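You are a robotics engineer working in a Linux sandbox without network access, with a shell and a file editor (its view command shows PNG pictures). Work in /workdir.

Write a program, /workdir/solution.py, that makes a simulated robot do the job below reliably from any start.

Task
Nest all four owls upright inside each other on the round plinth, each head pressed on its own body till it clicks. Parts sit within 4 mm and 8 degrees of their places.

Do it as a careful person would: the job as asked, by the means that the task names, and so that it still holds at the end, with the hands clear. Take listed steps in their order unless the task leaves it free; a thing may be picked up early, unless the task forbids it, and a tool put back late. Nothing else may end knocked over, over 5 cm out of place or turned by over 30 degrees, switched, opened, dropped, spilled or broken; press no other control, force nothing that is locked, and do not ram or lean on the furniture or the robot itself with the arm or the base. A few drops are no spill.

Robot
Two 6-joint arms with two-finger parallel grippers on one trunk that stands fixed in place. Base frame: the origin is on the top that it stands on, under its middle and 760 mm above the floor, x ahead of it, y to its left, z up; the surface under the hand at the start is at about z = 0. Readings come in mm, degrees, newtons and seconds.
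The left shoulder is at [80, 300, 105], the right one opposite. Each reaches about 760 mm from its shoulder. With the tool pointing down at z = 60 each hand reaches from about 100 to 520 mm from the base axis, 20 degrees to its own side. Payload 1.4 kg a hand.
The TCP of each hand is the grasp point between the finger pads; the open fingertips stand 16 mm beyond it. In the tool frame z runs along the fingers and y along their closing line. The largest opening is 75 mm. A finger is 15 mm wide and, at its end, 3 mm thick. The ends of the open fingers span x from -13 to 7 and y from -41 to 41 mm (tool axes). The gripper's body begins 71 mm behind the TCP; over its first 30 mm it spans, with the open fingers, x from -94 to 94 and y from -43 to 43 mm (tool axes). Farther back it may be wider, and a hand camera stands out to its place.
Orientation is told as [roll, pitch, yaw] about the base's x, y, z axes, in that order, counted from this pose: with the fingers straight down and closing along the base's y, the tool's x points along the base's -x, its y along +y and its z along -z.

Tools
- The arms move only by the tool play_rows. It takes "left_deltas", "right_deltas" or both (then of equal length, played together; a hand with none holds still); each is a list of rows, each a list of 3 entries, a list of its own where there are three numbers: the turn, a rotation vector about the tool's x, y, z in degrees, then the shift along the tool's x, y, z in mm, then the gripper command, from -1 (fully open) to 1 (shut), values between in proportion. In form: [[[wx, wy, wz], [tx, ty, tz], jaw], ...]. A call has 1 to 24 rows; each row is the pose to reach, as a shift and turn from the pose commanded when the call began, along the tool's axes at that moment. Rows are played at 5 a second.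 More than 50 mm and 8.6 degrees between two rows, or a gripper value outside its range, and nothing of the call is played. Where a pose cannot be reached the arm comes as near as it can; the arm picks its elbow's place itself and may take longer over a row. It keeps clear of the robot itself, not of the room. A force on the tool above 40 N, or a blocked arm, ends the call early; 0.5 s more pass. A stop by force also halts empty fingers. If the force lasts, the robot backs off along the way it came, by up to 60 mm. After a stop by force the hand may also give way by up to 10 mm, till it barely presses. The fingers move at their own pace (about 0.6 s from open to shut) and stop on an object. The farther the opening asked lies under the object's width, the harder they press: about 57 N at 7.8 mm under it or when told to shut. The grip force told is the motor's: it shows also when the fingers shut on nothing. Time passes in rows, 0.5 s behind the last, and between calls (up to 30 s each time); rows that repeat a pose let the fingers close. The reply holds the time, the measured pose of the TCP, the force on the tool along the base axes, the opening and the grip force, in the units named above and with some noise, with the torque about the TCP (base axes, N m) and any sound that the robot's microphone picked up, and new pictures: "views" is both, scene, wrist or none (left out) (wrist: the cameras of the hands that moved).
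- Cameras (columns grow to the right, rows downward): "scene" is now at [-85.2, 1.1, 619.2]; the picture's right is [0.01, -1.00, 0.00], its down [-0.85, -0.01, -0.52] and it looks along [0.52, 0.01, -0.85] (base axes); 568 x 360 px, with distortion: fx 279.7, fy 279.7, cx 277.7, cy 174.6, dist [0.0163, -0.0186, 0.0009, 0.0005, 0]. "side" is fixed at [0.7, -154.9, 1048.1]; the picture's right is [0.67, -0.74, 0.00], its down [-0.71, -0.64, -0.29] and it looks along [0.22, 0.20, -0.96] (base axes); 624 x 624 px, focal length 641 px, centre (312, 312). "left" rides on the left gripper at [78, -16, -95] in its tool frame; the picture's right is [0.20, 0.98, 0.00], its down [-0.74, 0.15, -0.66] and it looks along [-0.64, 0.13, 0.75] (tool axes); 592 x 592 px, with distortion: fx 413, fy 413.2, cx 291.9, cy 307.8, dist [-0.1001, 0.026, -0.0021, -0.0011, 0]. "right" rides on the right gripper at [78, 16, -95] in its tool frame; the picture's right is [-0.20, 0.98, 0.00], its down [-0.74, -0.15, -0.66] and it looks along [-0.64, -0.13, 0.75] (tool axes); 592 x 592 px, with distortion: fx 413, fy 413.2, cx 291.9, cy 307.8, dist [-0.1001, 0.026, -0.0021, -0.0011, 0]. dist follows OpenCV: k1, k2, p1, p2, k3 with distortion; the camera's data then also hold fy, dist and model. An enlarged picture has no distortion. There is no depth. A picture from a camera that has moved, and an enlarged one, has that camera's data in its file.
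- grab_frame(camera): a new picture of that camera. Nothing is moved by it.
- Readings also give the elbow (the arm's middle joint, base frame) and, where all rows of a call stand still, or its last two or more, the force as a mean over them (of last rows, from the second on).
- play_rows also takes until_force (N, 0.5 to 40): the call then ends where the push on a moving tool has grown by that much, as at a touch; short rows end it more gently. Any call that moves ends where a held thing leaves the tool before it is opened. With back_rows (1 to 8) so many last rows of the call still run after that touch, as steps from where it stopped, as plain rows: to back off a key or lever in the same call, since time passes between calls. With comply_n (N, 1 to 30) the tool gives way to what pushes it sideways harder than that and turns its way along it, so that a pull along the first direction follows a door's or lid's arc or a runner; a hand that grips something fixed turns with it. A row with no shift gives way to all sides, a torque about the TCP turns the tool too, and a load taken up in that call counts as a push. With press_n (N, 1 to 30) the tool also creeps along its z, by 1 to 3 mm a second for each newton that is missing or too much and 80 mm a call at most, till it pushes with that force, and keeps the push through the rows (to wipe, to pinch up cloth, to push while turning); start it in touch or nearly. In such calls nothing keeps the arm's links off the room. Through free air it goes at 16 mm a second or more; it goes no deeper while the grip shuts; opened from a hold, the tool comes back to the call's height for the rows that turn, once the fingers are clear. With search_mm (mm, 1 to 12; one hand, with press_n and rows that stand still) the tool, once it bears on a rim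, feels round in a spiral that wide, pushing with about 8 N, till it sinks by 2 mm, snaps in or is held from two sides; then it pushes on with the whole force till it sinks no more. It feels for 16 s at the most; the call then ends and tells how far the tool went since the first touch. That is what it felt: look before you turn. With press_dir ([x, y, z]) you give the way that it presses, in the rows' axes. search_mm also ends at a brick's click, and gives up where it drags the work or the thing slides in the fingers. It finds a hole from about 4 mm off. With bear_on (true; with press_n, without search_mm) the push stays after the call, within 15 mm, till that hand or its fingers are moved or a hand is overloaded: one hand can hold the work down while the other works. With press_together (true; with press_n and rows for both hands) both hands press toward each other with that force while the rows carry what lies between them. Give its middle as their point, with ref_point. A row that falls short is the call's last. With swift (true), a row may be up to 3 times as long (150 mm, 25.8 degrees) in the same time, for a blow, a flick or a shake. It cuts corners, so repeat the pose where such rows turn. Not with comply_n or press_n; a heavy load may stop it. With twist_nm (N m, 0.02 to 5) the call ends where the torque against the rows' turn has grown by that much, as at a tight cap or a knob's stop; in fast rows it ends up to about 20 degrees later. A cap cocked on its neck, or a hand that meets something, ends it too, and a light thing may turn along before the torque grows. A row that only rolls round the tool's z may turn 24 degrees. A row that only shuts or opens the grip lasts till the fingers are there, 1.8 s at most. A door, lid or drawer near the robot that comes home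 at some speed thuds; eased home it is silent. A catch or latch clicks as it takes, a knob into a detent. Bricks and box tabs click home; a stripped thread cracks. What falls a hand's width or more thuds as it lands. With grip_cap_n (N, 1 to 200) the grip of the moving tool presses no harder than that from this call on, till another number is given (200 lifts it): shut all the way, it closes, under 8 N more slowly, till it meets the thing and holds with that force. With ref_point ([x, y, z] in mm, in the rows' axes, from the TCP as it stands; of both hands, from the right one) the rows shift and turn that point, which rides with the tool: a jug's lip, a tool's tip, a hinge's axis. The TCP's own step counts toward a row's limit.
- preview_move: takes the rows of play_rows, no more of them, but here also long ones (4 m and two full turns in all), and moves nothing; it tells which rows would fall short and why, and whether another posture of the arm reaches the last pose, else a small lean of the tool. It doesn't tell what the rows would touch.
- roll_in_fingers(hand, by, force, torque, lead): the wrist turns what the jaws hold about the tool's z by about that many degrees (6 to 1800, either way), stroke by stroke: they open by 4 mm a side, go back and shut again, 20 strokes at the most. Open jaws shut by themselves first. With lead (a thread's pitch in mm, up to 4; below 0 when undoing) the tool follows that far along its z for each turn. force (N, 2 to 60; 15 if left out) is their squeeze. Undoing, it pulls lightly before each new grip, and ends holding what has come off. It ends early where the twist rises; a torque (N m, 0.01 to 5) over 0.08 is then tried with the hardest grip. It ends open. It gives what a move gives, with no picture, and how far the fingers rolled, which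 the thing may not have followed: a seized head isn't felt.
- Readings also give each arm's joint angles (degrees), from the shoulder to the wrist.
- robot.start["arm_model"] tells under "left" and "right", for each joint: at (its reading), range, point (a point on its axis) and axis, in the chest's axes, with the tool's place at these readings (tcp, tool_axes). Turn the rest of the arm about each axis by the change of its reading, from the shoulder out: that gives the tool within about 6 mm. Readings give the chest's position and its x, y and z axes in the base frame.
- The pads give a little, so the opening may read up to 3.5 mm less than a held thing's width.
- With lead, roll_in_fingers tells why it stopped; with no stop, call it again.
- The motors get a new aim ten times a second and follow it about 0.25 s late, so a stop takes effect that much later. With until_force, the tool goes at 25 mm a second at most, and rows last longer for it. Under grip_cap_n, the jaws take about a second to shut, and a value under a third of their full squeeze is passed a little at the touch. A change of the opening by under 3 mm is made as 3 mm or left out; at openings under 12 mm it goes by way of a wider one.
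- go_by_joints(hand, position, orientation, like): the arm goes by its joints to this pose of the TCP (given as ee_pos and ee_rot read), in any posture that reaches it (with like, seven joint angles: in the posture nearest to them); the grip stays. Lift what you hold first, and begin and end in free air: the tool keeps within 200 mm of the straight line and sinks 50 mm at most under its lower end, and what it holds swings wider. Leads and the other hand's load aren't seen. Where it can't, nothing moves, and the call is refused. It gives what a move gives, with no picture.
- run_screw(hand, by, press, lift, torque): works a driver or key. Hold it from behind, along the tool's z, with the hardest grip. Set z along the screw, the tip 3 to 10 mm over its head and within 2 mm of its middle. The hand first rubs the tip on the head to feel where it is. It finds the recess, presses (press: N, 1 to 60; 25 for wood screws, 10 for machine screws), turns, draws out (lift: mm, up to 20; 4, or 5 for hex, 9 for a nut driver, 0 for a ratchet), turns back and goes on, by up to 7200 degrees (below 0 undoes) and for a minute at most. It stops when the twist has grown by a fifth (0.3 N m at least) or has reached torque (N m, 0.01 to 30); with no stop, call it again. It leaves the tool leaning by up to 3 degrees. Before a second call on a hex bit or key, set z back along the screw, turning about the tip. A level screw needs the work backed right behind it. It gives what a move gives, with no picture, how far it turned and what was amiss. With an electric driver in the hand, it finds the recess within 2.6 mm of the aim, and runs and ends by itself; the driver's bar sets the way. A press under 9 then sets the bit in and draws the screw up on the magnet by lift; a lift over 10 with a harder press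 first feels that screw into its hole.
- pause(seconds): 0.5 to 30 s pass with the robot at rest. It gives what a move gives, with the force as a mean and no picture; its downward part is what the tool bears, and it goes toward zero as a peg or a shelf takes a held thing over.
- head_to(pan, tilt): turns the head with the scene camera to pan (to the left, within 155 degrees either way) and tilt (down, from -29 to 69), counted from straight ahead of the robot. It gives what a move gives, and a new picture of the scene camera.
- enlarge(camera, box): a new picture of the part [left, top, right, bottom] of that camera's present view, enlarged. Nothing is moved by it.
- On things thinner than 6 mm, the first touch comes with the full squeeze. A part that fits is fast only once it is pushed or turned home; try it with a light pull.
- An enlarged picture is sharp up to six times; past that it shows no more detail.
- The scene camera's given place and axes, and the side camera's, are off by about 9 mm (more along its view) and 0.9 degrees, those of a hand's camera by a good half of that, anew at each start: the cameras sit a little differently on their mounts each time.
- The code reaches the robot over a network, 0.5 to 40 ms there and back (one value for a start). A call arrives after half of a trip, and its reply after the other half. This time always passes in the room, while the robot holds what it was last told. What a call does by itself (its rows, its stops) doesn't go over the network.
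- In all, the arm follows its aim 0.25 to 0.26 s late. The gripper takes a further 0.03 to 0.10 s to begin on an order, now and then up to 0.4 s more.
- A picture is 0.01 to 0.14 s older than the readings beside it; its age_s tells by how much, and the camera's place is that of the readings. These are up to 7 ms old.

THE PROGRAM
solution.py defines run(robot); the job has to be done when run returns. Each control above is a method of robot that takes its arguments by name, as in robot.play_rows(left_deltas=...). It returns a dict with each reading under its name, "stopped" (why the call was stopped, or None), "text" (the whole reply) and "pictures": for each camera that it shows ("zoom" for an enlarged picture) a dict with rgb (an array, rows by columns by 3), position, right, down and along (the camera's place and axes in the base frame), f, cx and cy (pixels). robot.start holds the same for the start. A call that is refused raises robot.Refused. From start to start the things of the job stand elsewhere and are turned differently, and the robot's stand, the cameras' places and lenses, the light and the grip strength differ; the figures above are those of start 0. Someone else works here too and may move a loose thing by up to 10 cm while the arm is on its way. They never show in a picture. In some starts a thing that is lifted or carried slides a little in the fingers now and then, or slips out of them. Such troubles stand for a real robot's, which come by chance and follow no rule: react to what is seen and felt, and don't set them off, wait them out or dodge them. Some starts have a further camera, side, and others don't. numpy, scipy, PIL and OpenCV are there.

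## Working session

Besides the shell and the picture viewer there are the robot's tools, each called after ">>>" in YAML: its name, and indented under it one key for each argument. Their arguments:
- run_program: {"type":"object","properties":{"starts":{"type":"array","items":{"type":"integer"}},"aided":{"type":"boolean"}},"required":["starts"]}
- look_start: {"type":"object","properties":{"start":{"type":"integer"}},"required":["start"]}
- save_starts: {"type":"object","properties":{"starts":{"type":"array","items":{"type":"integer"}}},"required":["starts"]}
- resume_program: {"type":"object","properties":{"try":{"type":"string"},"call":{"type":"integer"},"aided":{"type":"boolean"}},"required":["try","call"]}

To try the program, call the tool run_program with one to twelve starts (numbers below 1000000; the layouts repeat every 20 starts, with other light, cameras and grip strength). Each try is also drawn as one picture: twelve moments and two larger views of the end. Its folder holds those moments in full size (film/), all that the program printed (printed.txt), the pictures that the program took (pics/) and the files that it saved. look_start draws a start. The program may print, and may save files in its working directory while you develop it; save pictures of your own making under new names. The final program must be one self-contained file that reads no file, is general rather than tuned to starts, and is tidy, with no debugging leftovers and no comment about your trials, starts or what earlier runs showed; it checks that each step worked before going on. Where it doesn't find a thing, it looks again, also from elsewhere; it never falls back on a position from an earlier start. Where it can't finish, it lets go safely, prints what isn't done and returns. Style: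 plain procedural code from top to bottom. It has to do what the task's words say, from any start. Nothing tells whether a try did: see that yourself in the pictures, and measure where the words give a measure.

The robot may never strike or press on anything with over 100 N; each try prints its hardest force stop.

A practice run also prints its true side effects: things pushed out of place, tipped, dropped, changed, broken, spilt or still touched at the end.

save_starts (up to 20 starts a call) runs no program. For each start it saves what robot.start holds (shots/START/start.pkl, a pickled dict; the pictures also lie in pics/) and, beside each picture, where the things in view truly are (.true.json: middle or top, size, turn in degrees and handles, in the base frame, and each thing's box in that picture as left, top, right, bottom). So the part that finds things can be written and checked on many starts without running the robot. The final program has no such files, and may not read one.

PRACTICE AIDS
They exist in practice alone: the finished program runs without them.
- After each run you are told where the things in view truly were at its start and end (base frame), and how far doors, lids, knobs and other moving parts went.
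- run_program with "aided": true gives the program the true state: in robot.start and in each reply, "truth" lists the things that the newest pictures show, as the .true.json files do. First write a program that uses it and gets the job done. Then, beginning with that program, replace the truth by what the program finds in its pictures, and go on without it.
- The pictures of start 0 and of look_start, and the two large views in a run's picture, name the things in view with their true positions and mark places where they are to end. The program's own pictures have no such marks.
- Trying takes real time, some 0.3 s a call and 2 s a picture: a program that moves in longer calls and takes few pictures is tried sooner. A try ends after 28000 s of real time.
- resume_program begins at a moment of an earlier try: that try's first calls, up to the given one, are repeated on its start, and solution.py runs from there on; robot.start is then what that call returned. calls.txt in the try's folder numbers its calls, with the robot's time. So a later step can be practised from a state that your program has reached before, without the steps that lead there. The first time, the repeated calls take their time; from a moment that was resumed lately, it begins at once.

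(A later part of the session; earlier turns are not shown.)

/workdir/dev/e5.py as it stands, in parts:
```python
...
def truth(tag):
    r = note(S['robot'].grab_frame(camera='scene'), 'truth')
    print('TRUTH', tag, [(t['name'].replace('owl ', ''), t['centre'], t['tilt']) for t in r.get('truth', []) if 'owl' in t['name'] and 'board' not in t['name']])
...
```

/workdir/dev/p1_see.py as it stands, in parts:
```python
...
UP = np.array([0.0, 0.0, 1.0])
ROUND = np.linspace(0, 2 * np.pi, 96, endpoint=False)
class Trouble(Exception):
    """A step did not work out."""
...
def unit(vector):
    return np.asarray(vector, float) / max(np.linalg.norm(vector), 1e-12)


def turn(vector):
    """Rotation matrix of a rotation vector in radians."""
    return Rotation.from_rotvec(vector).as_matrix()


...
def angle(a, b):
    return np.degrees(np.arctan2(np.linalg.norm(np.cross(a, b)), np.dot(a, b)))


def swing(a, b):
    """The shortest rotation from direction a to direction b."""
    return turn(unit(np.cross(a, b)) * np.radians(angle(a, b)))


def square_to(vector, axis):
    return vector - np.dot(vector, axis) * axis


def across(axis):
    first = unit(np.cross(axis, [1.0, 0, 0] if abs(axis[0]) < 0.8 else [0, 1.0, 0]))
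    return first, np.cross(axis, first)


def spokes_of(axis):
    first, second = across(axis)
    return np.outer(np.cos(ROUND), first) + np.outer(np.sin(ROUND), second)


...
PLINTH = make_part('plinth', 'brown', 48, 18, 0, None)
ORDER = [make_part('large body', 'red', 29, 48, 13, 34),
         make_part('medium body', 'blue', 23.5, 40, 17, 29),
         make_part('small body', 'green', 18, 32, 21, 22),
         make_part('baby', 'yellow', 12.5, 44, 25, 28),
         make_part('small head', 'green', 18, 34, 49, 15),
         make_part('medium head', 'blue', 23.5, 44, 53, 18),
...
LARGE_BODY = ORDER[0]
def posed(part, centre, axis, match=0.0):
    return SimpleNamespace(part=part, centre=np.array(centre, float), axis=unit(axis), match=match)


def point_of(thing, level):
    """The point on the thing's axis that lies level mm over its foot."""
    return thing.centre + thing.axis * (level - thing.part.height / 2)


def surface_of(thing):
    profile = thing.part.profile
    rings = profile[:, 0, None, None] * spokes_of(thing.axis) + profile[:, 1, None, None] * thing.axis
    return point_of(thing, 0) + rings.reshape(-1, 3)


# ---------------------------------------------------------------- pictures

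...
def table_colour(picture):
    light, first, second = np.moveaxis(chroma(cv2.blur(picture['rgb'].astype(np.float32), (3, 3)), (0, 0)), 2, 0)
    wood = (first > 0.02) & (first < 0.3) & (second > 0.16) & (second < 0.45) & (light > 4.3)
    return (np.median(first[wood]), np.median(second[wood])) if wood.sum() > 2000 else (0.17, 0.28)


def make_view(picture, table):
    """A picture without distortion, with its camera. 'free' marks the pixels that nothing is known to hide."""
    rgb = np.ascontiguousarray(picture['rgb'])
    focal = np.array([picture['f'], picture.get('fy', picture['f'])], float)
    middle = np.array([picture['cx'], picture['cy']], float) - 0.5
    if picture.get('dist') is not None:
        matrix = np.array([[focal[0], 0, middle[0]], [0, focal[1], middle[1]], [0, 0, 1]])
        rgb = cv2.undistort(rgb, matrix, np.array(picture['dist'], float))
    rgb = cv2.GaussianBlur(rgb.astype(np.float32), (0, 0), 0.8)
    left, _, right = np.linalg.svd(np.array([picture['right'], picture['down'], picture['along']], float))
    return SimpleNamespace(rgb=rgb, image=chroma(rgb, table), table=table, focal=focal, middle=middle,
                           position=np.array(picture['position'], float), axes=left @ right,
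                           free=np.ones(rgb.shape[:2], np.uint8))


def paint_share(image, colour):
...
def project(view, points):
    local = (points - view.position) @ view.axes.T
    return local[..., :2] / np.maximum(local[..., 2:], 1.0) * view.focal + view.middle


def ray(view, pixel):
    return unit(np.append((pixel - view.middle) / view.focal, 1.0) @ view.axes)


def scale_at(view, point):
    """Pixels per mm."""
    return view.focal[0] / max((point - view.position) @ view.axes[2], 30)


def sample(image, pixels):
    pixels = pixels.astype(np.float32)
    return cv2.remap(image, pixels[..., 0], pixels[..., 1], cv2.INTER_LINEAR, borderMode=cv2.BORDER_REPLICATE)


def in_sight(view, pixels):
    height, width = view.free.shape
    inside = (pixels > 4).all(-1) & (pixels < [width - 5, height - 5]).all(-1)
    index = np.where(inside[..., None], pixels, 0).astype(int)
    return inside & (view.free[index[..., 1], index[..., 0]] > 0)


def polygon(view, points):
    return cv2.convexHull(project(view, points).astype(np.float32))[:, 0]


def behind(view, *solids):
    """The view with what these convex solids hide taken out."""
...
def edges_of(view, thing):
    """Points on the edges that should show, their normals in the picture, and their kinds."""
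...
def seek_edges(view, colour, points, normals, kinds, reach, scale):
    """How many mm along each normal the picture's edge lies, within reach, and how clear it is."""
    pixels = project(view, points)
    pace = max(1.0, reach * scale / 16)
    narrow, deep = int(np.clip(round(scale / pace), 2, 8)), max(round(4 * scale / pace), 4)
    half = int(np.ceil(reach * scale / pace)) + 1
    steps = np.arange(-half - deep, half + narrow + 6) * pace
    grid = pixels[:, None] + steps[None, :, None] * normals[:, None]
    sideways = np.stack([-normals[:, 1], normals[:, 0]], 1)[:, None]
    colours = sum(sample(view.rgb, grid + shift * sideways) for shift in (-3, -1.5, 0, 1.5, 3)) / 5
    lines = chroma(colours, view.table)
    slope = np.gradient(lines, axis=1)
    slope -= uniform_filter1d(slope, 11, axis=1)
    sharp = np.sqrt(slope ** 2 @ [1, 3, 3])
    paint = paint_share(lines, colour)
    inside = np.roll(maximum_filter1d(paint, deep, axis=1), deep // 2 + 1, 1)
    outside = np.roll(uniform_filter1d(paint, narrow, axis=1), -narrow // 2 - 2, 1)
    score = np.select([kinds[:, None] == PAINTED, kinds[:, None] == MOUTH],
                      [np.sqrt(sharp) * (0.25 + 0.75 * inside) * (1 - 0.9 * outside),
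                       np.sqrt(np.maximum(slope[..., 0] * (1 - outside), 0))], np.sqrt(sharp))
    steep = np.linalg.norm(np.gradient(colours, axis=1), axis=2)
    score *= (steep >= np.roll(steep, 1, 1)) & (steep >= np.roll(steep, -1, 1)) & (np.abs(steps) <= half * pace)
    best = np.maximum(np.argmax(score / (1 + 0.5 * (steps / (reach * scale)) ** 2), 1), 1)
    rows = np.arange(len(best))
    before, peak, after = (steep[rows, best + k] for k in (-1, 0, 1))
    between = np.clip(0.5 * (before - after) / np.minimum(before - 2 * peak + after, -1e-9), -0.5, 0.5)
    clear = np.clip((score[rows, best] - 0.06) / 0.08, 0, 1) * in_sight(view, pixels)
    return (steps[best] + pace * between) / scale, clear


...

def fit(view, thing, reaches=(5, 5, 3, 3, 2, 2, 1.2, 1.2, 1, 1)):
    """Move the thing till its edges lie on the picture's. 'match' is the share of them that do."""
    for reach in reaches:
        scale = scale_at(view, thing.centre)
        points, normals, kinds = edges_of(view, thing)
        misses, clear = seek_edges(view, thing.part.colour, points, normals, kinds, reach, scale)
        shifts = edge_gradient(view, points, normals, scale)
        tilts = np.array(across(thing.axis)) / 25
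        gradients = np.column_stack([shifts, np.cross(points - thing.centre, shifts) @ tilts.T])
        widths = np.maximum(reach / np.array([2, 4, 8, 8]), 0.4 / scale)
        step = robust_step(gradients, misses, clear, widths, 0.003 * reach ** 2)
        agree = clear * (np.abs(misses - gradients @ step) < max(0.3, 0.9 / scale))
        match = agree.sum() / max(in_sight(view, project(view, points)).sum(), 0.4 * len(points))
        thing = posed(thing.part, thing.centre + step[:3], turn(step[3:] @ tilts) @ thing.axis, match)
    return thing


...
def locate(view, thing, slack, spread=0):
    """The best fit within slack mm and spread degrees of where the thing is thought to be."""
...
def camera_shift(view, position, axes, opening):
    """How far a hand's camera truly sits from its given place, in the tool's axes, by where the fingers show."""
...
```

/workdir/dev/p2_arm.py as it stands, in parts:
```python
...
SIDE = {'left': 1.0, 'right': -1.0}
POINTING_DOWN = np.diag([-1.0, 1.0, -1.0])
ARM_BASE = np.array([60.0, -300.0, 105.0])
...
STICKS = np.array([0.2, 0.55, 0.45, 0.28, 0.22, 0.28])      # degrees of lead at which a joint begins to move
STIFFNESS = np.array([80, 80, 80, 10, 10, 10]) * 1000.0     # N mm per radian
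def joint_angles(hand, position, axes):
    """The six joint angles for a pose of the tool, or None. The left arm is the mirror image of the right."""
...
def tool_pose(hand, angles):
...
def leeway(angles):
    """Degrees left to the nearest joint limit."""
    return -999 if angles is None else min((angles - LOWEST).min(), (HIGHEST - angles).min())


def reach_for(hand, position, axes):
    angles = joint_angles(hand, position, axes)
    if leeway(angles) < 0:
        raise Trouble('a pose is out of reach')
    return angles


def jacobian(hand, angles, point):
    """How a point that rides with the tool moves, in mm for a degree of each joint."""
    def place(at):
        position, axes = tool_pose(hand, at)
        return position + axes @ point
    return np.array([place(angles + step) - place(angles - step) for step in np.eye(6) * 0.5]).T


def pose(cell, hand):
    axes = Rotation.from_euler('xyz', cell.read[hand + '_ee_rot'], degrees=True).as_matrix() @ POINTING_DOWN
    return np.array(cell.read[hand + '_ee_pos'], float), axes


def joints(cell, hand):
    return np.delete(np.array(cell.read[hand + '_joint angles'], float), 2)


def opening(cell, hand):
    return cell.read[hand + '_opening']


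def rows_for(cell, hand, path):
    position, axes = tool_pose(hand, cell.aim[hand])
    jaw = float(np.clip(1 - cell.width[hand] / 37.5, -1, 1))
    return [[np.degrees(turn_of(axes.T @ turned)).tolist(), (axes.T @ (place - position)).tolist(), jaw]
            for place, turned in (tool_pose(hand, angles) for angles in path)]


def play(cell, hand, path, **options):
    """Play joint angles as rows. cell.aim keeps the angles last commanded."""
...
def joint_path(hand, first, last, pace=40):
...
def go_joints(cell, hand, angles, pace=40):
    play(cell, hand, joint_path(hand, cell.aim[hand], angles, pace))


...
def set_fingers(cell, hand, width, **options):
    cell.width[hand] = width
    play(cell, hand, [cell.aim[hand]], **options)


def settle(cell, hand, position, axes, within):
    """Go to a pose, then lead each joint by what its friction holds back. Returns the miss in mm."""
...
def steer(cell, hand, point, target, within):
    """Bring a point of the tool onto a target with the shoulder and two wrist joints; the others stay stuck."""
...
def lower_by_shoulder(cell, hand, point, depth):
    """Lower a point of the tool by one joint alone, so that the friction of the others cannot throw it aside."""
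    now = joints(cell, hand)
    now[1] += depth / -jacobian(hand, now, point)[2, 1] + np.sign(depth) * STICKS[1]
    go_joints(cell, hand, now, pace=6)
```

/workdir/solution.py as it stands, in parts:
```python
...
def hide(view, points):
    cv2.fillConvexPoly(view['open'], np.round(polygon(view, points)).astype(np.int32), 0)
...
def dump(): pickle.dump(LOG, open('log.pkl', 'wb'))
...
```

```bash
cd /workdir/dev; python - <<'E'
import re
s=open('p1_see.py').read()
s=s.replace('''    inside = (pixels > 4).all(-1)''','''    inside = (pixels > 4).all(-1)''')
s=s.replace('''def surface_of(thing):''','''def moved(thing, position, axes):
    """A thing given in the tool's axes, in the base frame."""
    return posed(thing.part, position + axes @ thing.centre, axes @ thing.axis, thing.match)


def relative(thing, position, axes):
    return posed(thing.part, axes.T @ (thing.centre - position), axes.T @ thing.axis, thing.match)


def nested(part, base):
    """Where a part belongs, given where the plinth or a nested part is."""
    return posed(part, point_of(base, part.seat + part.height / 2 - base.part.seat), base.axis)


def surface_of(thing):''')
s=s.replace('''free=np.ones(rgb.shape[:2], np.uint8))''','''free=np.ones(rgb.shape[:2], np.uint8), bodies=[])''')
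s=s.replace('''"""A picture without distortion, with its camera. 'free' marks the pixels that nothing is known to hide."""''',
'''"""A picture without distortion, with its camera.

    'free' marks the pixels that nothing is known to hide; what lies in 'bodies' shows through their mouths only.
    """''')
s=s.replace('''def polygon(view, points):''','''def unhidden(view, points):
    shows = in_sight(view, project(view, points))
    for body in view.bodies:
        rim, sight = point_of(body, body.part.height), view.position - points
        depth = (rim - points) @ body.axis
        crossing = points + sight * (depth / np.maximum(sight @ body.axis, 1e-6))[:, None]
        shows &= (depth < 0) | (np.linalg.norm(crossing - rim, axis=1) < body.part.radius - 5)
    return shows


def polygon(view, points):''')
s=s.replace('''/ 0.08, 0, 1) * in_sight(view, pixels)''','''/ 0.08, 0, 1) * unhidden(view, points)''')
s=s.replace('''def fit(view, thing, reaches=(5, 5, 3, 3, 2, 2, 1.2, 1.2, 1, 1)):
    """Move the thing till its edges lie on the picture's. 'match' is the share of them that do."""''',
'''def fit(view, thing, reaches=(5, 5, 3, 3, 2, 2, 1.2, 1.2, 1, 1), freedom=5):
    """Move the thing till its edges lie on the picture's. 'match' is the share of them that do.

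    With a freedom of 2 it only slides sideways, with 3 also along its axis, with 5 it tilts too.
    """''')
s=s.replace('''        tilts = np.array(across(thing.axis)) / 25
        gradients = np.column_stack([shifts, np.cross(points - thing.centre, shifts) @ tilts.T])
''','''        slides = np.array([*across(thing.axis), thing.axis])
        tilts = slides[:2] / 25
        gradients = np.column_stack([shifts @ slides.T, np.cross(points - thing.centre, shifts) @ tilts.T])
        gradients[:, freedom:] = 0
''')
s=s.replace('''max(in_sight(view, project(view, points)).sum(), 0.4 * len(points))''','''max(unhidden(view, points).sum(), (0.4 if freedom == 5 else 0.2) * len(points))''')
s=s.replace('''thing.centre + step[:3], turn''','''thing.centre + step[:3] @ slides, turn''')
open('p1_see.py','w').write(s)
s=open('p2_arm.py').read()
s=s.replace('''def joints(cell, hand):
    return np.delete(np.array(cell.read[hand + '_joint angles'], float), 2)
''','''def joints(cell, hand):
    """The joint angles as read, refined by the tool's pose, which is told more finely."""
    told = np.delete(np.array(cell.read[hand + '_joint angles'], float), 2)
    fine = joint_angles(hand, *pose(cell, hand))
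    return fine if fine is not None and np.abs(fine - told).max() < 1 else told
''')
open('p2_arm.py','w').write(s)
E
cat > p3_look.py <<'E'
# ---------------------------------------------------------------- looking

GOOD_MATCH, FAIR_MATCH = 0.6, 0.42


def begin(robot):
    """The state of the job, with each hand's camera measured against its fingers."""
    cell = SimpleNamespace(robot=robot, read=robot.start, aim={}, width={}, cameras={}, things={}, play={},
                           in_nest=[], parked=set(), holding=None)
    for hand in SIDE:
        cell.aim[hand], cell.width[hand] = joints(cell, hand), 75
        picture = robot.start['pictures'][hand]
        cell.cameras[hand] = mounted_camera(cell, hand, picture)
    return cell


def mounted_camera(cell, hand, picture):
    position, axes = pose(cell, hand)
    camera = make_view(picture, table_colour(picture))
    shift, camera.quality = camera_shift(camera, position, axes, opening(cell, hand))
    camera.position, camera.axes = axes.T @ (camera.position - position) + shift, camera.axes @ axes
    trace('camera', hand, shift, camera.quality)  #D
    return camera


def enlarged(cell, name, camera, points, margin):
    """A view of what lies within margin mm of the points."""
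    pixels = project(camera, np.array(points))
    wide = margin * np.array([[scale_at(camera, point)] for point in points])
    size = np.array(camera.free.shape[::-1])
    low = np.clip((pixels - wide).min(0), 0, size - 50)
    high = np.clip((pixels + wide).max(0), low + 50, size)
    reply = cell.robot.enlarge(camera=name, box=[int(edge) for edge in (*low, *high)])
    return make_view(reply['pictures']['zoom'], camera.table)


def look(cell, hand, points=None, margin=0):
    position, axes = pose(cell, hand)
    camera = SimpleNamespace(**vars(cell.cameras[hand]))
    camera.position, camera.axes = position + axes @ camera.position, camera.axes @ axes.T
    if points is None:
        view = make_view(cell.robot.grab_frame(camera=hand)['pictures'][hand], camera.table)
    else:
        view = enlarged(cell, hand, camera, points, margin)
    view.position, view.axes = camera.position, camera.axes
    return view


def at_level(view, sight, level):
    return view.position + sight * (level - view.position[2]) / min(sight[2], -0.05)


def patches(view, colour):
    """Points at about a part's height behind the patches of a colour that have about a part's size."""
    mask = cv2.morphologyEx(np.uint8(paint_share(view.image, colour) > 0.5), cv2.MORPH_CLOSE, np.ones((5, 5)))
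    _, _, boxes, middles = cv2.connectedComponentsWithStats(mask & view.free)
    found = []
    for box, middle in sorted(zip(boxes[1:], middles[1:]), key=lambda patch: -patch[0][4]):
        point = at_level(view, ray(view, middle), 25)
        scale = scale_at(view, point)
        if (box[4] > 70 * scale ** 2 and box[2:4].max() < 150 * scale and 40 < point[0] < 540 and abs(point[1]) < 600
                and all(np.linalg.norm(point - other) > 22 for other in found)):
            found.append(point)
    return found


def on_paper(view, thing):
    """Whether the thing is only a picture on the leaflet."""
    steps = np.column_stack([np.cos(ROUND), np.sin(ROUND)]) * scale_at(view, thing.centre)
    ring = project(view, thing.centre) + steps[None] * (thing.part.radius + np.array([14, 30]))[:, None, None]
    around = sample(view.image, ring)
    return np.mean((around[..., 2] < -0.08) & (around[..., 0] > 4.9), axis=1).max() > 0.6


def recognise(view, part, point, slack):
    """The part, whichever way it lies, near a point."""
    seen = locate(view, posed(part, point, UP), slack, 0 if part is PLINTH else 30)
    if seen.match < 0.75 and part is not PLINTH:
        seen = max(seen, locate(view, posed(part, point, UP), slack, 180), key=lambda thing: thing.match)
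    return seen


def on_table(view, thing):
    """The thing moved along the line of sight till it lies on the table, which tells distance better than size."""
    level = thing.centre[2] - surface_of(thing)[:, 2].min() + (0 if thing.part is PLINTH else 4)
    return posed(thing.part, at_level(view, unit(thing.centre - view.position), level), thing.axis, thing.match)


def nest_solids(cell):
    plinth = cell.things.get('plinth')
    return [nested(part, plinth) for part in cell.in_nest] if plinth else []


def spot(cell, view, parts):
    """Those of the parts that lie on the table in this view."""
    view = behind(view, *(surface_of(thing) for thing in nest_solids(cell)))
    found = []
    for colour in {part.colour for part in parts}:
        for point in patches(view, colour):
            for part in (part for part in parts if part.colour == colour):
                seen = recognise(view, part, point, 22)
                placed = on_table(view, seen)
                far = np.linalg.norm(seen.centre - view.position) / np.linalg.norm(placed.centre - view.position)
                trace_seen(view, 'spot far %.2f paper %d' % (far, on_paper(view, placed)), placed, quiet=True)  #D
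                if seen.match > FAIR_MATCH and abs(far - 1) < 0.15 and not on_paper(view, placed):
                    found.append(placed)
    return found


def best_of(found):
    """One pose for each part and one part for each place, by name."""
    best = {}
    for thing in sorted(found, key=lambda thing: -thing.match):
        if thing.part.name not in best and all(np.linalg.norm(thing.centre - other.centre) > 25 for other in best.values()):
            best[thing.part.name] = thing
    return best


def survey(cell, pan=0):
    """Find the plinth and the loose parts with the head's camera."""
    picture = cell.robot.head_to(pan=pan, tilt=58)['pictures']['scene']
    camera = cell.cameras['scene'] = make_view(picture, table_colour(picture))
    parts, found = [PLINTH] + [part for part in ORDER if part not in cell.in_nest], []
    for middle in (-330, 0, 330):
        corners = [np.array([x, middle + y, 20.0]) for x in (110, 460) for y in (-190, 190)]
        found += spot(cell, enlarged(cell, 'scene', camera, corners, 20), parts)
    plinth = cell.things.get('plinth')
    cell.things = best_of(found)
    if plinth and cell.in_nest:
        cell.things.setdefault('plinth', plinth)
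    trace_things(cell.things.values())  #D


E
cat > p4_plan.py <<'E'
# ---------------------------------------------------------------- choosing grips

PINCH = np.array([1.0, 0.0, 12.0])          # where the fingers hold a part, in the tool's axes
FINGERTIP = np.array([5.0, 0.0, 16.0])      # where the shut fingers press
NESTING_LEANS = (18, 12, 26, 34, 44, 54, 62)


def outward(hand, point):
    return unit((point - ARM_BASE * [1, -SIDE[hand], 1]) * [1, 1, 0])


def held_as(part, lean, level):
    """The part in the tool's axes, pinched at a level; held upright, the tool leans forward by lean."""
    axis = -np.array([np.sin(np.radians(lean)), 0, np.cos(np.radians(lean))])
    return posed(part, PINCH - axis * (level - part.height / 2), axis)


def tool_for(thing, held, closing):
    """The pose of the tool that has the held part where the thing is, with the fingers closing along closing."""
    def frame(axis, hint):
        second = unit(square_to(hint, axis))
        return np.column_stack([axis, second, np.cross(axis, second)])
    axes = frame(thing.axis, closing) @ frame(held.axis, np.array([0, 1.0, 0])).T
    return thing.centre - axes @ held.centre, axes


def finger_points(width):
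    return np.array([[x, side * (width / 2 + out), z] for side in (-1, 1)
                     for z, back, thick in ((16, -5, 3), (2, -17, 5), (-12, -29, 7), (-30, -42, 12), (-50, -45, 20))
                     for x in np.linspace(back, 7, 3) for out in (0, thick)])


PALM = np.array([[x, y, -62] for x in np.linspace(-100, 100, 9) for y in np.linspace(-48, 48, 5)]
                + [[x, y, -62] for x in (-30, 0, 30) for y in (-76, 76)]
                + [[x, y, z] for x in (-100, 112) for y in (-48, 0, 48) for z in (-85, -110, -140)], float)


def distance_to(points, thing):
    along = (points - thing.centre) @ thing.axis
    aside = np.linalg.norm(points - thing.centre - np.outer(along, thing.axis), axis=1) - thing.part.radius
    beyond = np.abs(along) - thing.part.height / 2
    return (np.hypot(np.maximum(aside, 0), np.maximum(beyond, 0)) + np.minimum(np.maximum(aside, beyond), 0)).min()


def effort(hand, tool, shape, obstacles, floor):
    """How awkward a pose is: near the joints' limits, twisted, or close to other things. Infinite if it can't be had."""
    angles = joint_angles(hand, *tool)
    if leeway(angles) < 3:
        return np.inf
    points = tool[0] + shape @ tool[1].T
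    room = min([distance_to(points, thing) for thing in obstacles], default=99)
    if points[:, 2].min() < floor + 1 or room < -2:
        return np.inf
    return ((max(0, 18 - leeway(angles)) / 5) ** 2 + (angles[5] / 50) ** 2 + ((angles[4] - 90) / 25) ** 2
            + (max(0, 14 - room) / 4) ** 2)


def best_closing(hand, thing, held, width, obstacles, floor):
    """The least awkward way round its axis to have the held part where the thing is, as (effort, closing)."""
    shape = np.vstack([finger_points(width), PALM])
    ways = [(effort(hand, tool_for(thing, held, way), shape, obstacles, floor), way) for way in spokes_of(thing.axis)[::4]]
    return min(ways, key=lambda pair: pair[0])


def others(cell, part):
    return [thing for thing in cell.things.values() if thing.part is not part]


def open_width(part):
    return min(75, 2 * part.radius + 22)


def release_level(held):
    """How high the foot is when the part is let go: on its seat, or as deep as the fingers can follow it."""
    part = held.part
    if part is LARGE_BODY:
        return part.seat + 0.5
    fingers = ((finger_points(2 * part.radius) - point_of(held, 0)) @ held.axis).min()
    return max(part.seat + (3 if part.kind == 'head' else 0), LARGE_BODY.seat + LARGE_BODY.height + 2 - fingers)


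def at_foot(part, foot, axis):
    return posed(part, foot + axis * part.height / 2, axis)


def nesting_way(cell, hand, held):
    goal = at_foot(held.part, point_of(cell.things['plinth'], release_level(held)), UP)
    return best_closing(hand, goal, held, 2 * held.part.radius + 8, others(cell, held.part), 0)


def taking_way(cell, hand, thing, held):
    floor = min(surface_of(thing)[:, 2].min(), 8)
    return best_closing(hand, thing, held, open_width(thing.part), others(cell, thing.part) + nest_solids(cell), floor)


def direct_grips(cell, thing, hands):
    """Grips with which the thing can go straight into the nest."""
    found = []
    for hand in hands:
        for lean in NESTING_LEANS:
            held = held_as(thing.part, lean, thing.part.grip)
            cost, closing = taking_way(cell, hand, thing, held)
            if cost < np.inf:
                cost += nesting_way(cell, hand, held)[0] + ((lean - 18) / 16) ** 2
                found.append(SimpleNamespace(cost=cost, hand=hand, held=held, closing=closing, stopover=None))
    return sorted((grip for grip in found if grip.cost < np.inf), key=lambda grip: grip.cost)


def free_place(cell, hand, part):
    """A bare spot of the table, well away from the other things and handy for this arm."""
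    camera, things = cell.cameras['scene'], others(cell, part)

    def merit(place):
        around = place + np.array([15, 35, 55])[:, None, None] * spokes_of(UP)
        bare = np.mean(np.abs(sample(camera.image, project(camera, around))[..., 1:]).max(-1) < 0.09)
        room = min(np.linalg.norm((thing.centre - place)[:2]) - thing.part.radius for thing in things)
        return 100 * bare + min(room, 100) - 0.25 * abs(np.linalg.norm(place[:2] - [60, -300 * -SIDE[hand]]) - 300)

    return max((np.array([x, y * SIDE[hand], 0.0]) for x in range(160, 361, 25) for y in range(0, 321, 20)), key=merit)


def turning_grips(cell, thing, hands):
    """Grips with which the thing can be put down again, upright or lying so that it can then be nested."""
    part, found = thing.part, []
    for hand in hands:
        place, stopovers = free_place(cell, hand, part), []
        stopovers.append((0, at_foot(part, place, UP)))
        for heading in np.radians([-60, -30, 0, 30, 60]):
            lying = posed(part, place + UP * part.radius, turn(UP * heading) @ -outward(hand, place))
            stopovers += [(4 + grip.cost, lying) for grip in direct_grips(cell, lying, [hand])[:1]]
        for lean in range(-150, 181, 15):
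            held = held_as(part, lean, min(part.grip, part.height / 2 + 2))
            cost, closing = taking_way(cell, hand, thing, held)
            for later, stopover in stopovers if cost < np.inf else []:
                total = cost + later + taking_way(cell, hand, stopover, held)[0]
                found.append(SimpleNamespace(cost=total, hand=hand, held=held, closing=closing, stopover=stopover))
    return sorted((grip for grip in found if grip.cost < np.inf), key=lambda grip: grip.cost)


def raised(hand, angles, height):
    """The angles with the shoulder alone turned back till the tool is higher by height."""
    angles = angles.copy()
    for _ in range(4):
        angles[1] += height / 4 / min(jacobian(hand, angles, PINCH)[2, 1], -2)
    return angles


def above(hand, tool, height):
    """Angles for the tool lifted along its fingers' faces, or as near to that as the arm can come."""
    position, axes = tool
    way = unit(square_to(UP, axes[:, 1]))
    for straight in np.linspace(height, 0, 5):
        angles = joint_angles(hand, position + way * min(straight, 45) + UP * max(straight - 45, 0), axes)
        if leeway(angles) > 3 or straight == 0 and leeway(angles) > 0:
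            return raised(hand, angles, height - straight)
    raise Trouble('a pose is out of reach')


def arm_can(cell, hand, path):
    """Whether the arm can pass through these angles without meeting the robot."""
    reply = cell.robot.preview_move(**{hand + '_deltas': rows_for(cell, hand, path)})
    trace('preview', reply['text'][:300]) if 'every row is in reach' not in reply['text'].lower() else None  #D
    return 'every row is in reach' in reply['text'].lower()


def choose_grip(cell, thing, hands):
    grips = direct_grips(cell, thing, hands)[:4]
    if not grips or grips[0].cost > 22:
        grips = sorted(grips + turning_grips(cell, thing, hands)[:6], key=lambda grip: grip.cost + 8 * bool(grip.stopover))
    for grip in grips:
        tool = tool_for(thing, grip.held, grip.closing)
        if arm_can(cell, grip.hand, [above(grip.hand, tool, height) for height in (85, 40, 0)]):
            trace('grip', grip.hand, 'cost %.1f' % grip.cost, 'lean %.0f' % np.degrees(np.arctan2(-grip.held.axis[0], -grip.held.axis[2])), 'q', joint_angles(grip.hand, *tool).round(), 'stopover', grip.stopover and (grip.stopover.centre, grip.stopover.axis))  #D
            return grip
    raise Trouble('no grip reaches the ' + thing.part.name)


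E
cat > p5_job.py <<'E'
# ---------------------------------------------------------------- taking and putting down

GRIP_FORCE, PRESS_FORCE = 30, 32


def park(cell, hand):
    """Lift the hand and take it back to where it hides nothing. This also renews what the arm was last told."""
    if hand in cell.parked:
        return
    go_joints(cell, hand, raised(hand, cell.aim[hand], np.clip(170 - pose(cell, hand)[0][2], 0, 90)), pace=25)
    position, axes = np.array([250, 300 * SIDE[hand], 260]), turn([0, np.radians(-45), 0]) @ POINTING_DOWN
    angles = reach_for(hand, position, axes)
    go_joints(cell, hand, angles)
    cell.read = cell.robot.go_by_joints(hand=hand, position=position.tolist(), orientation=[0, -45, 0],
                                        like=np.insert(angles, 2, 0).tolist())
    cell.parked.add(hand)


def use(cell, hand):
    for other in SIDE:
        if other != hand:
            park(cell, other)
    cell.parked.discard(hand)


def find_again(cell, hand, thing):
    """The thing as the hand's camera sees it, wherever in its view it has got to."""
    view = look(cell, hand, [thing.centre], 0.6 * thing.part.height + 45)
    seen = locate(view, thing, 35, 30)
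    if seen.match < 0.7:
        seen = max(seen, recognise(view, thing.part, thing.centre, 35), key=lambda found: found.match)
    trace_seen(view, 'again', seen)  #D
    if seen.match < GOOD_MATCH:
        view = look(cell, hand)
        seen = max([seen] + [recognise(view, thing.part, point, 30) for point in patches(view, thing.part.colour)],
                   key=lambda found: found.match)
        trace_seen(view, 'again wide', seen)  #D
    if seen.match < 0.5 or np.linalg.norm(seen.centre - thing.centre) > 140:
        raise Trouble('the %s is not where it was' % thing.part.name)
    return seen


def follow(cell, hand, thing):
    """The thing once more, from close by."""
    view = look(cell, hand, [thing.centre], 0.6 * thing.part.height + 18)
    seen = fit(view, thing)
    if seen.match < 0.7:
        seen = max(seen, locate(view, thing, 15, 30), key=lambda found: found.match)
    trace_seen(view, 'follow', seen)  #D
    if seen.match < FAIR_MATCH:
        raise Trouble('the %s is not where it was' % thing.part.name)
    return seen


def holds(cell, hand, part):
    return abs(opening(cell, hand) - 2 * part.radius + 1.5) < 5 and cell.read[hand + '_grasp_force'] > 8


def approach(cell, thing):
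    """Bring the open hand over the thing. Returns the grip and the thing as that hand sees it."""
    grip = choose_grip(cell, thing, list(SIDE))
    hand = grip.hand
    use(cell, hand)
    cell.width[hand] = open_width(thing.part)
    for _ in range(4):
        go_joints(cell, hand, above(hand, tool_for(thing, grip.held, grip.closing), 85))
        seen = find_again(cell, hand, thing)
        shift, tilt = seen.centre - thing.centre, angle(seen.axis, thing.axis)
        if np.linalg.norm(shift) < 30:
            for other in others(cell, thing.part):
                other.centre += shift
        thing, tool = seen, tool_for(seen, grip.held, grip.closing)
        if np.linalg.norm(shift) < 30 and tilt < 15 and leeway(joint_angles(hand, *tool)) > 4:
            return grip, thing
        grip = choose_grip(cell, thing, [hand])
    raise Trouble('the %s keeps showing elsewhere' % thing.part.name)


def take(cell, thing):
    """Pick the thing up. Returns the grip, with the part as it truly sits in the fingers."""
    grip, thing = approach(cell, thing)
    hand, part = grip.hand, thing.part
    go_joints(cell, hand, above(hand, tool_for(thing, grip.held, grip.closing), 42), pace=20)
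    seen = follow(cell, hand, thing)
    if np.linalg.norm(seen.centre - thing.centre) > 14:
        raise Trouble('the %s has moved' % part.name)
    tool = tool_for(seen, grip.held, grip.closing)
    for height in (30, 7):
        settle(cell, hand, *tool_pose(hand, above(hand, tool, height)), within=3)
    thing = follow(cell, hand, seen)
    pinch = thing.centre + thing.axis * ((PINCH - grip.held.centre) @ grip.held.axis)
    if np.linalg.norm(pinch - tool[0] - tool[1] @ PINCH) > 12:
        raise Trouble('the %s has moved' % part.name)
    miss = steer(cell, hand, PINCH, pinch, 0.8)
    trace('pinch miss', miss)  #D
    held = relative(thing, *pose(cell, hand))
    cell.holding = SimpleNamespace(hand=hand, part=part, taken_at=joints(cell, hand))
    set_fingers(cell, hand, 0, grip_cap_n=GRIP_FORCE)
    if not holds(cell, hand, part):
        raise Trouble('the fingers did not close on the ' + part.name)
    tool = pose(cell, hand)
    play(cell, hand, [angles for low, high in ((0, 20), (20, 45), (45, 95))
                      for angles in joint_path(hand, above(hand, tool, low), above(hand, tool, high), 20)])
    grip.held = relative(follow(cell, hand, moved(held, *pose(cell, hand))), *pose(cell, hand))
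    trace('held', grip.held.centre, grip.held.axis, 'open', opening(cell, hand))  #D
    if not holds(cell, hand, part) or abs(grip.held.centre[1]) > 9:
        raise Trouble('the %s did not come along' % part.name)
    return grip


def let_down(cell, hand, angles):
    """Put the held part on the table, which is thought to bear it at these angles, and let go."""
    tool = tool_pose(hand, angles)
    for height, pace in ((95, 40), (45, 20), (14, 15)):
        go_joints(cell, hand, above(hand, tool, height), pace)
    for _ in range(8):
        go_joints(cell, hand, raised(hand, cell.aim[hand], -5))
        if pose(cell, hand)[0][2] - tool_pose(hand, cell.aim[hand])[0][2] > 10:
            break
    let_go(cell, hand)
    tool = pose(cell, hand)
    for height in (20, 50):
        go_joints(cell, hand, above(hand, tool, height), pace=15)


def let_go(cell, hand):
    go_joints(cell, hand, (joints(cell, hand) + np.clip(cell.aim[hand], joints(cell, hand) - STICKS, joints(cell, hand) + STICKS)) / 2)
    set_fingers(cell, hand, min(75, max(opening(cell, hand), 2 * cell.holding.part.radius) + 9))
    cell.holding = None


def stop_over(cell, grip):
    """Put the part down the way that makes its next grip possible."""
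    closing = taking_way(cell, grip.hand, grip.stopover, grip.held)[1]
    let_down(cell, grip.hand, reach_for(grip.hand, *tool_for(grip.stopover, grip.held, closing)))


# ---------------------------------------------------------------- nesting

def top_of(cell):
    """The height of what stands on the plinth."""
    return max(part.seat + part.height for part in [PLINTH] + cell.in_nest)


def find_base(cell, view, base, slack):
    """The plinth or the large body on it, past what has been nested in it."""
    inner = [surface_of(nested(part, base)) for part in cell.in_nest[3:]]
    view = behind(view, *(points[(points - base.centre) @ base.axis > base.part.height / 2] for points in inner if slack < 10))
    seen = fit(view, base) if slack < 10 else posed(base.part, base.centre, base.axis)
    if seen.match < GOOD_MATCH:
        seen = max(seen, locate(view, base, slack + 8, 0), key=lambda found: found.match)
    if seen.match < 0.35 or angle(seen.axis, UP) > 14:
        trace_seen(view, 'lost base', seen)  #D
        raise Trouble('the %s is not where it was' % base.part.name)
    return seen


def sight_nest(cell, hand, held, base, slack):
    """One picture of the carried part and the nest: the part in the tool's axes, and the nest."""
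    carried = moved(held, *pose(cell, hand))
    view = look(cell, hand, [carried.centre, base.centre], slack + (52 if base.part is PLINTH else 42))
    if base.part is not PLINTH:
        view.bodies = [base] if point_of(carried, 0)[2] < point_of(base, base.part.height)[2] else []
    seen = fit(view, carried)
    if seen.match < GOOD_MATCH:
        seen = max(seen, locate(view, carried, 10, 30), key=lambda found: found.match)
    if seen.match < 0.35 or not holds(cell, hand, held.part):
        trace_seen(view, 'lost part', seen)  #D
        raise Trouble('the %s is no longer in the fingers' % held.part.name)
    view.bodies = []
    base = find_base(cell, behind(view, surface_of(seen)), base, slack)
    trace_nest(view, seen, base)  #D
    return relative(seen, *pose(cell, hand)), base


def way_to(cell, hand, point, base, level, offset):
    """From a point of the tool to the nest's axis at a level. The nest stands upright, which corrects the readings."""
    position, axes = pose(cell, hand)
    here = position + axes @ point
    return here, swing(base.axis, UP) @ (point_of(base, level - base.part.seat) + offset - here)


def host_offset(cell, part):
    """How far the body that takes the part stands off the large body's axis."""
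    bodies = [body for body in cell.in_nest if body.kind == 'body']
    host = next((body for body in bodies if body.colour == part.colour), bodies[-1] if bodies else PLINTH)
    return cell.play.get(host.name, np.zeros(3))


def put_in(cell, grip):
    """Lower the held part into its place under the eye of the hand's camera, and let go."""
    hand, held, part = grip.hand, grip.held, grip.held.part
    base = nested(PLINTH if part is LARGE_BODY else LARGE_BODY, cell.things['plinth'])
    cost, closing = nesting_way(cell, hand, held)
    if cost == np.inf:
        raise Trouble('the %s sits badly in the fingers' % part.name)
    offset, top = host_offset(cell, part), top_of(cell)
    goal = reach_for(hand, *tool_for(at_foot(part, point_of(base, release_level(held) - base.part.seat), UP), held, closing))
    foot = point_of(moved(held, *pose(cell, hand)), 0)
    go_joints(cell, hand, raised(hand, cell.aim[hand], max(0, top + 30 - foot[2])))
    if part is LARGE_BODY:
        go_joints(cell, hand, raised(hand, goal, 80), pace=30)
    go_joints(cell, hand, raised(hand, goal, top + 35 - release_level(held)), pace=30)
    held, base = sight_nest(cell, hand, held, base, 30)
    for _ in range(3):
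        for _ in range(3):
            here, way = way_to(cell, hand, point_of(held, 0), base, release_level(held), offset)
            goal = reach_for(hand, *tool_for(at_foot(part, here + way, base.axis), held, closing))
            hover = raised(hand, goal, top + 16 - release_level(held))
            go_joints(cell, hand, hover, pace=15)
            before = held
            held, base = sight_nest(cell, hand, held, base, 6)
            if angle(before.axis, held.axis) < 2.5:
                break
        held, base, done = lower_in(cell, hand, held, base, offset)
        if done:
            let_go(cell, hand)
            go_joints(cell, hand, raised(hand, joints(cell, hand), 45), pace=12)
            return base
        go_joints(cell, hand, raised(hand, joints(cell, hand), 35), pace=10)
        held, base = sight_nest(cell, hand, held, base, 9)
    raise Trouble('the %s does not go in' % part.name)


def lower_in(cell, hand, held, base, offset):
    """Go down in stages, centring the foot before each. Returns the last sight and whether the part is down."""
    part, last = held.part, release_level(held)
    rim = base.part.seat + base.part.height
    levels = [level for level in (top_of(cell) - 4, rim + 9) if level > rim + 8 and part.kind == 'head'] + [rim + 3]
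    levels += [last + 8] * int(last + 8 < rim - 4)
    for level in levels + [last]:
        for _ in range(1 if level == last else 4):
            here, way = way_to(cell, hand, point_of(held, 0), base, level, offset)
            miss = steer(cell, hand, point_of(held, 0), here + way, 0.45)
            trace('steer to', level, 'by', way, 'miss', miss)  #D
            held, base = sight_nest(cell, hand, held, base, 4)
            way = way_to(cell, hand, point_of(held, 0), base, level, offset)[1]
            if np.linalg.norm(way[:2]) < (0.8 if part.kind == 'head' or part is LARGE_BODY else 1.5):
                break
        tilt = angle(moved(held, *pose(cell, hand)).axis, base.axis)
        if np.linalg.norm(way[:2]) > 3.5 or way[2] < -5 or tilt > 7 + 0.25 * (level - last):
            return held, base, False
    return held, base, True


def pressing_pose(hand, point):
    """The most upright pose, as joint angles, in which the shut fingers touch a point from above."""
    for lean in range(11, 60, 3):
        axes = tool_for(posed(PLINTH, point, UP), held_as(PLINTH, lean, 0), np.cross(UP, outward(hand, point)))[1]
        angles = joint_angles(hand, point - axes @ FINGERTIP, axes)
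        if leeway(angles) > 6:
            return angles
    raise Trouble('the nest is out of reach')


def inspect(cell, hand, part, base):
    """Look into the nest. Returns the large body, and the part if it shows there, with whether it is in its place."""
    use(cell, hand)
    level = max(top_of(cell), part.seat + part.height)
    point = point_of(base, level - base.part.seat)
    go_joints(cell, hand, raised(hand, pressing_pose(hand, point - 22 * outward(hand, point)), 58), pace=25)
    view = look(cell, hand, [point_of(base, 5 - base.part.seat), point], 62)
    if part is LARGE_BODY:
        seen = locate(view, nested(part, base), 25, 30)
        base = find_base(cell, behind(view, surface_of(seen)), nested(PLINTH, base), 25)
    else:
        base = find_base(cell, view, nested(LARGE_BODY, base), 25)
        view.bodies = [base]
        seen = fit(view, nested(part, base), (3, 3, 2, 2, 1.2, 1), 2 if part.kind == 'body' else 3)
        view.bodies = []
        loose = locate(view, nested(part, base), 35, 60)
        trace_seen(view, 'loose', loose, quiet=True)  #D
        if loose.match > max(seen.match, 0.5):
            seen = loose
    place = nested(part, base)
    off = seen.centre - place.centre
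    seated = (seen.match > 0.4 and np.linalg.norm(square_to(off, base.axis)) < (2.5 if part is LARGE_BODY else 5)
              and abs(off @ base.axis) < (8 if part.kind == 'head' else 3.5) and angle(seen.axis, base.axis) < 8)
    trace_nest(view, seen, base, 'inspect seated %d' % seated)  #D
    if part.kind != 'head':
        view.bodies = [base]
        for body in (body for body in ORDER[1:3] if body in cell.in_nest + [part]):
            ring = fit(view, nested(body, base), (3, 3, 2, 2, 1.2, 1), 2)
            cell.play[body.name] = (ring.centre - nested(body, base).centre) * (ring.match > 0.4)
            trace('   play', body.name, cell.play[body.name], ring.match)  #D
    return base, seen, seated


def press(cell, hand, head):
    """Press the head down with the shut fingertips, harder and harder, till it clicks."""
    set_fingers(cell, hand, 0, grip_cap_n=GRIP_FORCE)
    for height in (25, 8):
        top = point_of(head, head.part.height - 0.9 * head.part.radius) + UP * 0.9 * head.part.radius
        go_joints(cell, hand, raised(hand, pressing_pose(hand, top), height), pace=15)
        view = look(cell, hand, [head.centre], 0.6 * head.part.height + 15)
        seen = fit(view, head, freedom=3)
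        trace_seen(view, 'head', seen)  #D
        if seen.match < 0.3:
            raise Trouble('the %s is not where it was' % head.part.name)
        head = seen
    top = point_of(head, head.part.height - 0.9 * head.part.radius) + UP * 0.9 * head.part.radius
    miss = steer(cell, hand, FINGERTIP, top + UP * 2, 0.6)
    trace('tip miss', miss)  #D
    lower_by_shoulder(cell, hand, FINGERTIP, 3)
    start, clicked = joints(cell, hand), False
    lead = np.degrees(np.degrees(-jacobian(hand, start, FINGERTIP)[2]) / STIFFNESS)
    for force in range(5, PRESS_FORCE + 1, 3):
        go_joints(cell, hand, start + lead * force + STICKS * [0, 1, 1, 0, 0, 0], pace=10)
        clicked = 'click' in cell.read['text'].lower()
        slip = pose(cell, hand)[0] - tool_pose(hand, start)[0]
        trace('press', force, cell.read[hand + '_wrist_force'], 'slip', slip, 'CLICK' * clicked)  #D
        if clicked or np.linalg.norm(slip[:2]) > 8:
            break
    trace_seen(look(cell, hand, [head.centre], 60), 'pressed', head, quiet=True)  #D
    go_joints(cell, hand, joints(cell, hand), pace=10)
    go_joints(cell, hand, raised(hand, cell.aim[hand], 35), pace=12)
    return clicked


# ---------------------------------------------------------------- the job

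def find_loose(cell, part):
    for hand in SIDE:
        park(cell, hand)
    for pan in (0, 25, -25):
        survey(cell, pan)
        if 'plinth' in cell.things and part.name in cell.things:
            return cell.things[part.name]
    raise Trouble('the %s is not to be seen' % (part.name if 'plinth' in cell.things else 'plinth'))


def recover(cell):
    """Put back what is still held, and clear the hands."""
    if cell.holding:
        hand = cell.holding.hand
        if opening(cell, hand) > 15 and pose(cell, hand)[0][2] > tool_pose(hand, cell.holding.taken_at)[0][2] + 5:
            go_joints(cell, hand, raised(hand, cell.aim[hand], np.clip(150 - pose(cell, hand)[0][2], 0, 70)), pace=15)
            let_down(cell, hand, cell.holding.taken_at)
        else:
            set_fingers(cell, hand, open_width(cell.holding.part))
        cell.holding = None
    for hand in SIDE:
        park(cell, hand)


def nest_part(cell, part):
    thing = None
    for _ in range(8):
        try:
            grip = take(cell, thing or find_loose(cell, part))
            thing = None
            if grip.stopover:
                stop_over(cell, grip)
                continue
            base = put_in(cell, grip)
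            hand = grip.hand
            base, seen, seated = inspect(cell, hand, part, base)
            for _ in range(3 if part.kind == 'head' and seated else 0):
                if press(cell, hand, seen):
                    return True
                base, seen, seated = inspect(cell, hand, part, base)
                if not seated:
                    break
            if seated and part.kind != 'head':
                return True
            trace('NOT SEATED')  #D
            if seen.match > 0.5:
                thing = seen
        except (Trouble, cell.robot.Refused) as trouble:
            print('%s: %s' % (part.name, trouble))
            thing = None
            recover(cell)
    return False


def run(robot):
    cell = begin(robot)
    for part in ORDER:
        trace('=====', part.name, cell.read['clock'])  #D
        if not nest_part(cell, part):
            break
        cell.in_nest.append(part)
    recover(cell)
    left = [part.name for part in ORDER if part not in cell.in_nest]
    print('Not done: ' + ', '.join(left) if left else 'All four owls are nested, and each head has clicked.')
E
cat > p9_debug.py <<'E'


import pickle
np.set_printoptions(precision=2, suppress=True, linewidth=200)
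DBG = SimpleNamespace(calls=[], seen=[], n=0, keys=None, truth={}, draw=True)
def fmt(x):
    if isinstance(x, np.ndarray): return '[' + ' '.join(('%.2f' if np.abs(x).max() <= 1.001 else '%.1f') % v for v in x.ravel()) + ']'
    if isinstance(x, float): return '%.2f' % x
    if isinstance(x, tuple): return ' '.join(map(fmt, x))
    return str(x)
def trace(*a):
    with open('trace.txt', 'a') as f: f.write('%d ' % DBG.n + ' '.join(map(fmt, a)) + '\n')
def overlay(view, tag, things):
    DBG.seen.append((DBG.n, tag, {k: getattr(view, k) for k in ('position', 'axes', 'focal', 'middle', 'table')}, [(t.part.name, t.centre, t.axis, t.match) for t in things]))
    if not DBG.draw: return
    if getattr(DBG, 'at', None) != DBG.n: DBG.img = np.ascontiguousarray(np.clip(view.rgb, 0, 255).astype(np.uint8)); DBG.at = DBG.n
    img = DBG.img
    for t in things:
        if t.match < 0.3: continue
        p, n, k = edges_of(view, t); s = scale_at(view, t.centre)
        m, c = seek_edges(view, t.part.colour, p, n, k, 1, s)
        for q, ok, vis in zip(project(view, p), (np.abs(m) < max(0.3, 0.9 / s)) & (c > 0.5), unhidden(view, p)):
            if vis: cv2.circle(img, (int(q[0] * 4), int(q[1] * 4)), 4, (0, 255, 255) if ok else (255, 0, 255), -1, cv2.LINE_AA, 2)
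    cv2.putText(img, '%d %s' % (DBG.n, tag[:22]), (4, 22), 0, 0.7, (255, 255, 255), 2)
    cv2.imwrite('v%03d.jpg' % DBG.n, img[..., ::-1])
def tilt_of(t): return '%.0f' % angle(t.axis, UP)
def trace_seen(view, tag, t, quiet=False):
    overlay(view, tag, [t])
    if not quiet or t.match > 0.4: trace('  ', tag, t.part.name, t.centre, t.axis, 'm', t.match)
def trace_nest(view, t, base, tag='nest'):
    overlay(view, tag, [t, base]); off = point_of(t, 0) - point_of(base, -base.part.seat)
    trace('  ', tag, 'foot %.1f' % (off @ base.axis), 'off', square_to(off, base.axis)[:2], 'tilt %.1f' % angle(t.axis, base.axis), 'm', t.match, base.match, 'base', base.centre, base.axis[:2])
def trace_things(things):
    for t in things:
        true = DBG.truth.get(t.part.name)
        trace('  thing', t.part.name, t.centre.round(), 'tilt', tilt_of(t), 'm', t.match, *(['true', true['centre'], true['tilt']] if true else []))
class Logged:
    def __init__(s, robot): s.robot = robot; s.start = robot.start; s.Refused = robot.Refused; DBG.keys = set(robot.start); DBG.calls.append(('start', {}, s.strip(robot.start)))
    def strip(s, r): return {**{k: v for k, v in r.items() if k != 'pictures'}, 'pictures': {c: {k: v for k, v in p.items() if k != 'rgb'} for c, p in r.get('pictures', {}).items()}}
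    def __getattr__(s, name):
        def call(**k):
            DBG.n += 1
            try: r = getattr(s.robot, name)(**k)
            except s.Refused as e: DBG.calls.append((name, k, str(e))); trace('REFUSED', name, e); raise
            DBG.calls.append((name, k, s.strip(r)))
            for t in r.get('truth', []): DBG.truth[t['name'].replace('owl ', '').replace(' owl', '')] = t
            if 'clock' in r:
                odd = [l for l in r['text'].split('\n') if l.split(':')[0] not in DBG.keys and 'joints allow' not in l and 'picture' not in l.lower() and l.strip()]
                if odd and name == 'play_rows': trace('TEXT', str(odd)[:300])
            return r
        return call
real_run = run
def run(robot):
    try: real_run(Logged(robot))
    finally: pickle.dump((DBG.calls, DBG.seen), open('log.pkl', 'wb'))
E
cat > build.sh <<'E'
#!/bin/bash
cd /workdir/dev
if [ "$1" = final ]; then cat p1_see.py p2_arm.py p3_look.py p4_plan.py p5_job.py | grep -v '#D$' > ../solution.py
else cat p1_see.py p2_arm.py p3_look.py p4_plan.py p5_job.py p9_debug.py $1 > ../solution.py; fi
python -c "import ast;ast.parse(open('/workdir/solution.py').read())"
E
chmod +x build.sh; tail -c 200 p1_see.py | cat -A | tail -4; ./build.sh; grep -n -B1 -A3 "preview" e3.py e4.py | head -30; cat ../runs/006_start0/printed.txt | head -20 | cut -c1-250
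```

```text
        shift = shift - step$
    return axes.T @ shift, np.mean(np.abs(misses - gradients @ step) < 0.3)$
$
$
right A xy mean [1.27 0.77 0.65 0.33] max [2.5 2.  1.7 0.6] z [1.38 1.21 0.59 0.53]
right B xy mean [1.67 1.58 0.92 1.16] max [2.5 3.2 1.4 1.7] z [1.19 0.64 0.53 0.65]
right C xy mean [1.01 1.04 0.62 0.77] max [1.7 2.3 1.1 2.3] z [1.13 1.22 1.27 1.36]
right D xy mean [1.82 1.47 1.45 1.76] max [3.7 2.4 3.2 2.7] z [1.87 1.1  1.21 0.55]
right E xy mean [1.1  1.34 1.47 1.75] max [1.5 2.8 2.1 3. ] z [1.63 1.33 0.66 1.48]
left A xy mean [2.14 0.82 1.5  1.13] max [3.7 1.5 3.6 2. ] z [1.73 0.91 0.98 0.89]
left B xy mean [1.37 1.47 0.96 0.83] max [2.1 2.1 1.5 1.5] z [0.7  0.59 0.59 0.29]
left C xy mean [1.37 1.17 0.66 0.79] max [2.8 1.9 1.1 1.6] z [1.48 1.78 1.92 2.03]
left D xy mean [1.73 1.57 1.64 1.77] max [3.  2.5 3.1 2.5] z [1.15 0.86 0.55 0.54]
left E xy mean [0.88 1.51 1.37 1.24] max [1.5 2.1 2.3 2. ] z [1.77 0.89 1.17 1.25]
```

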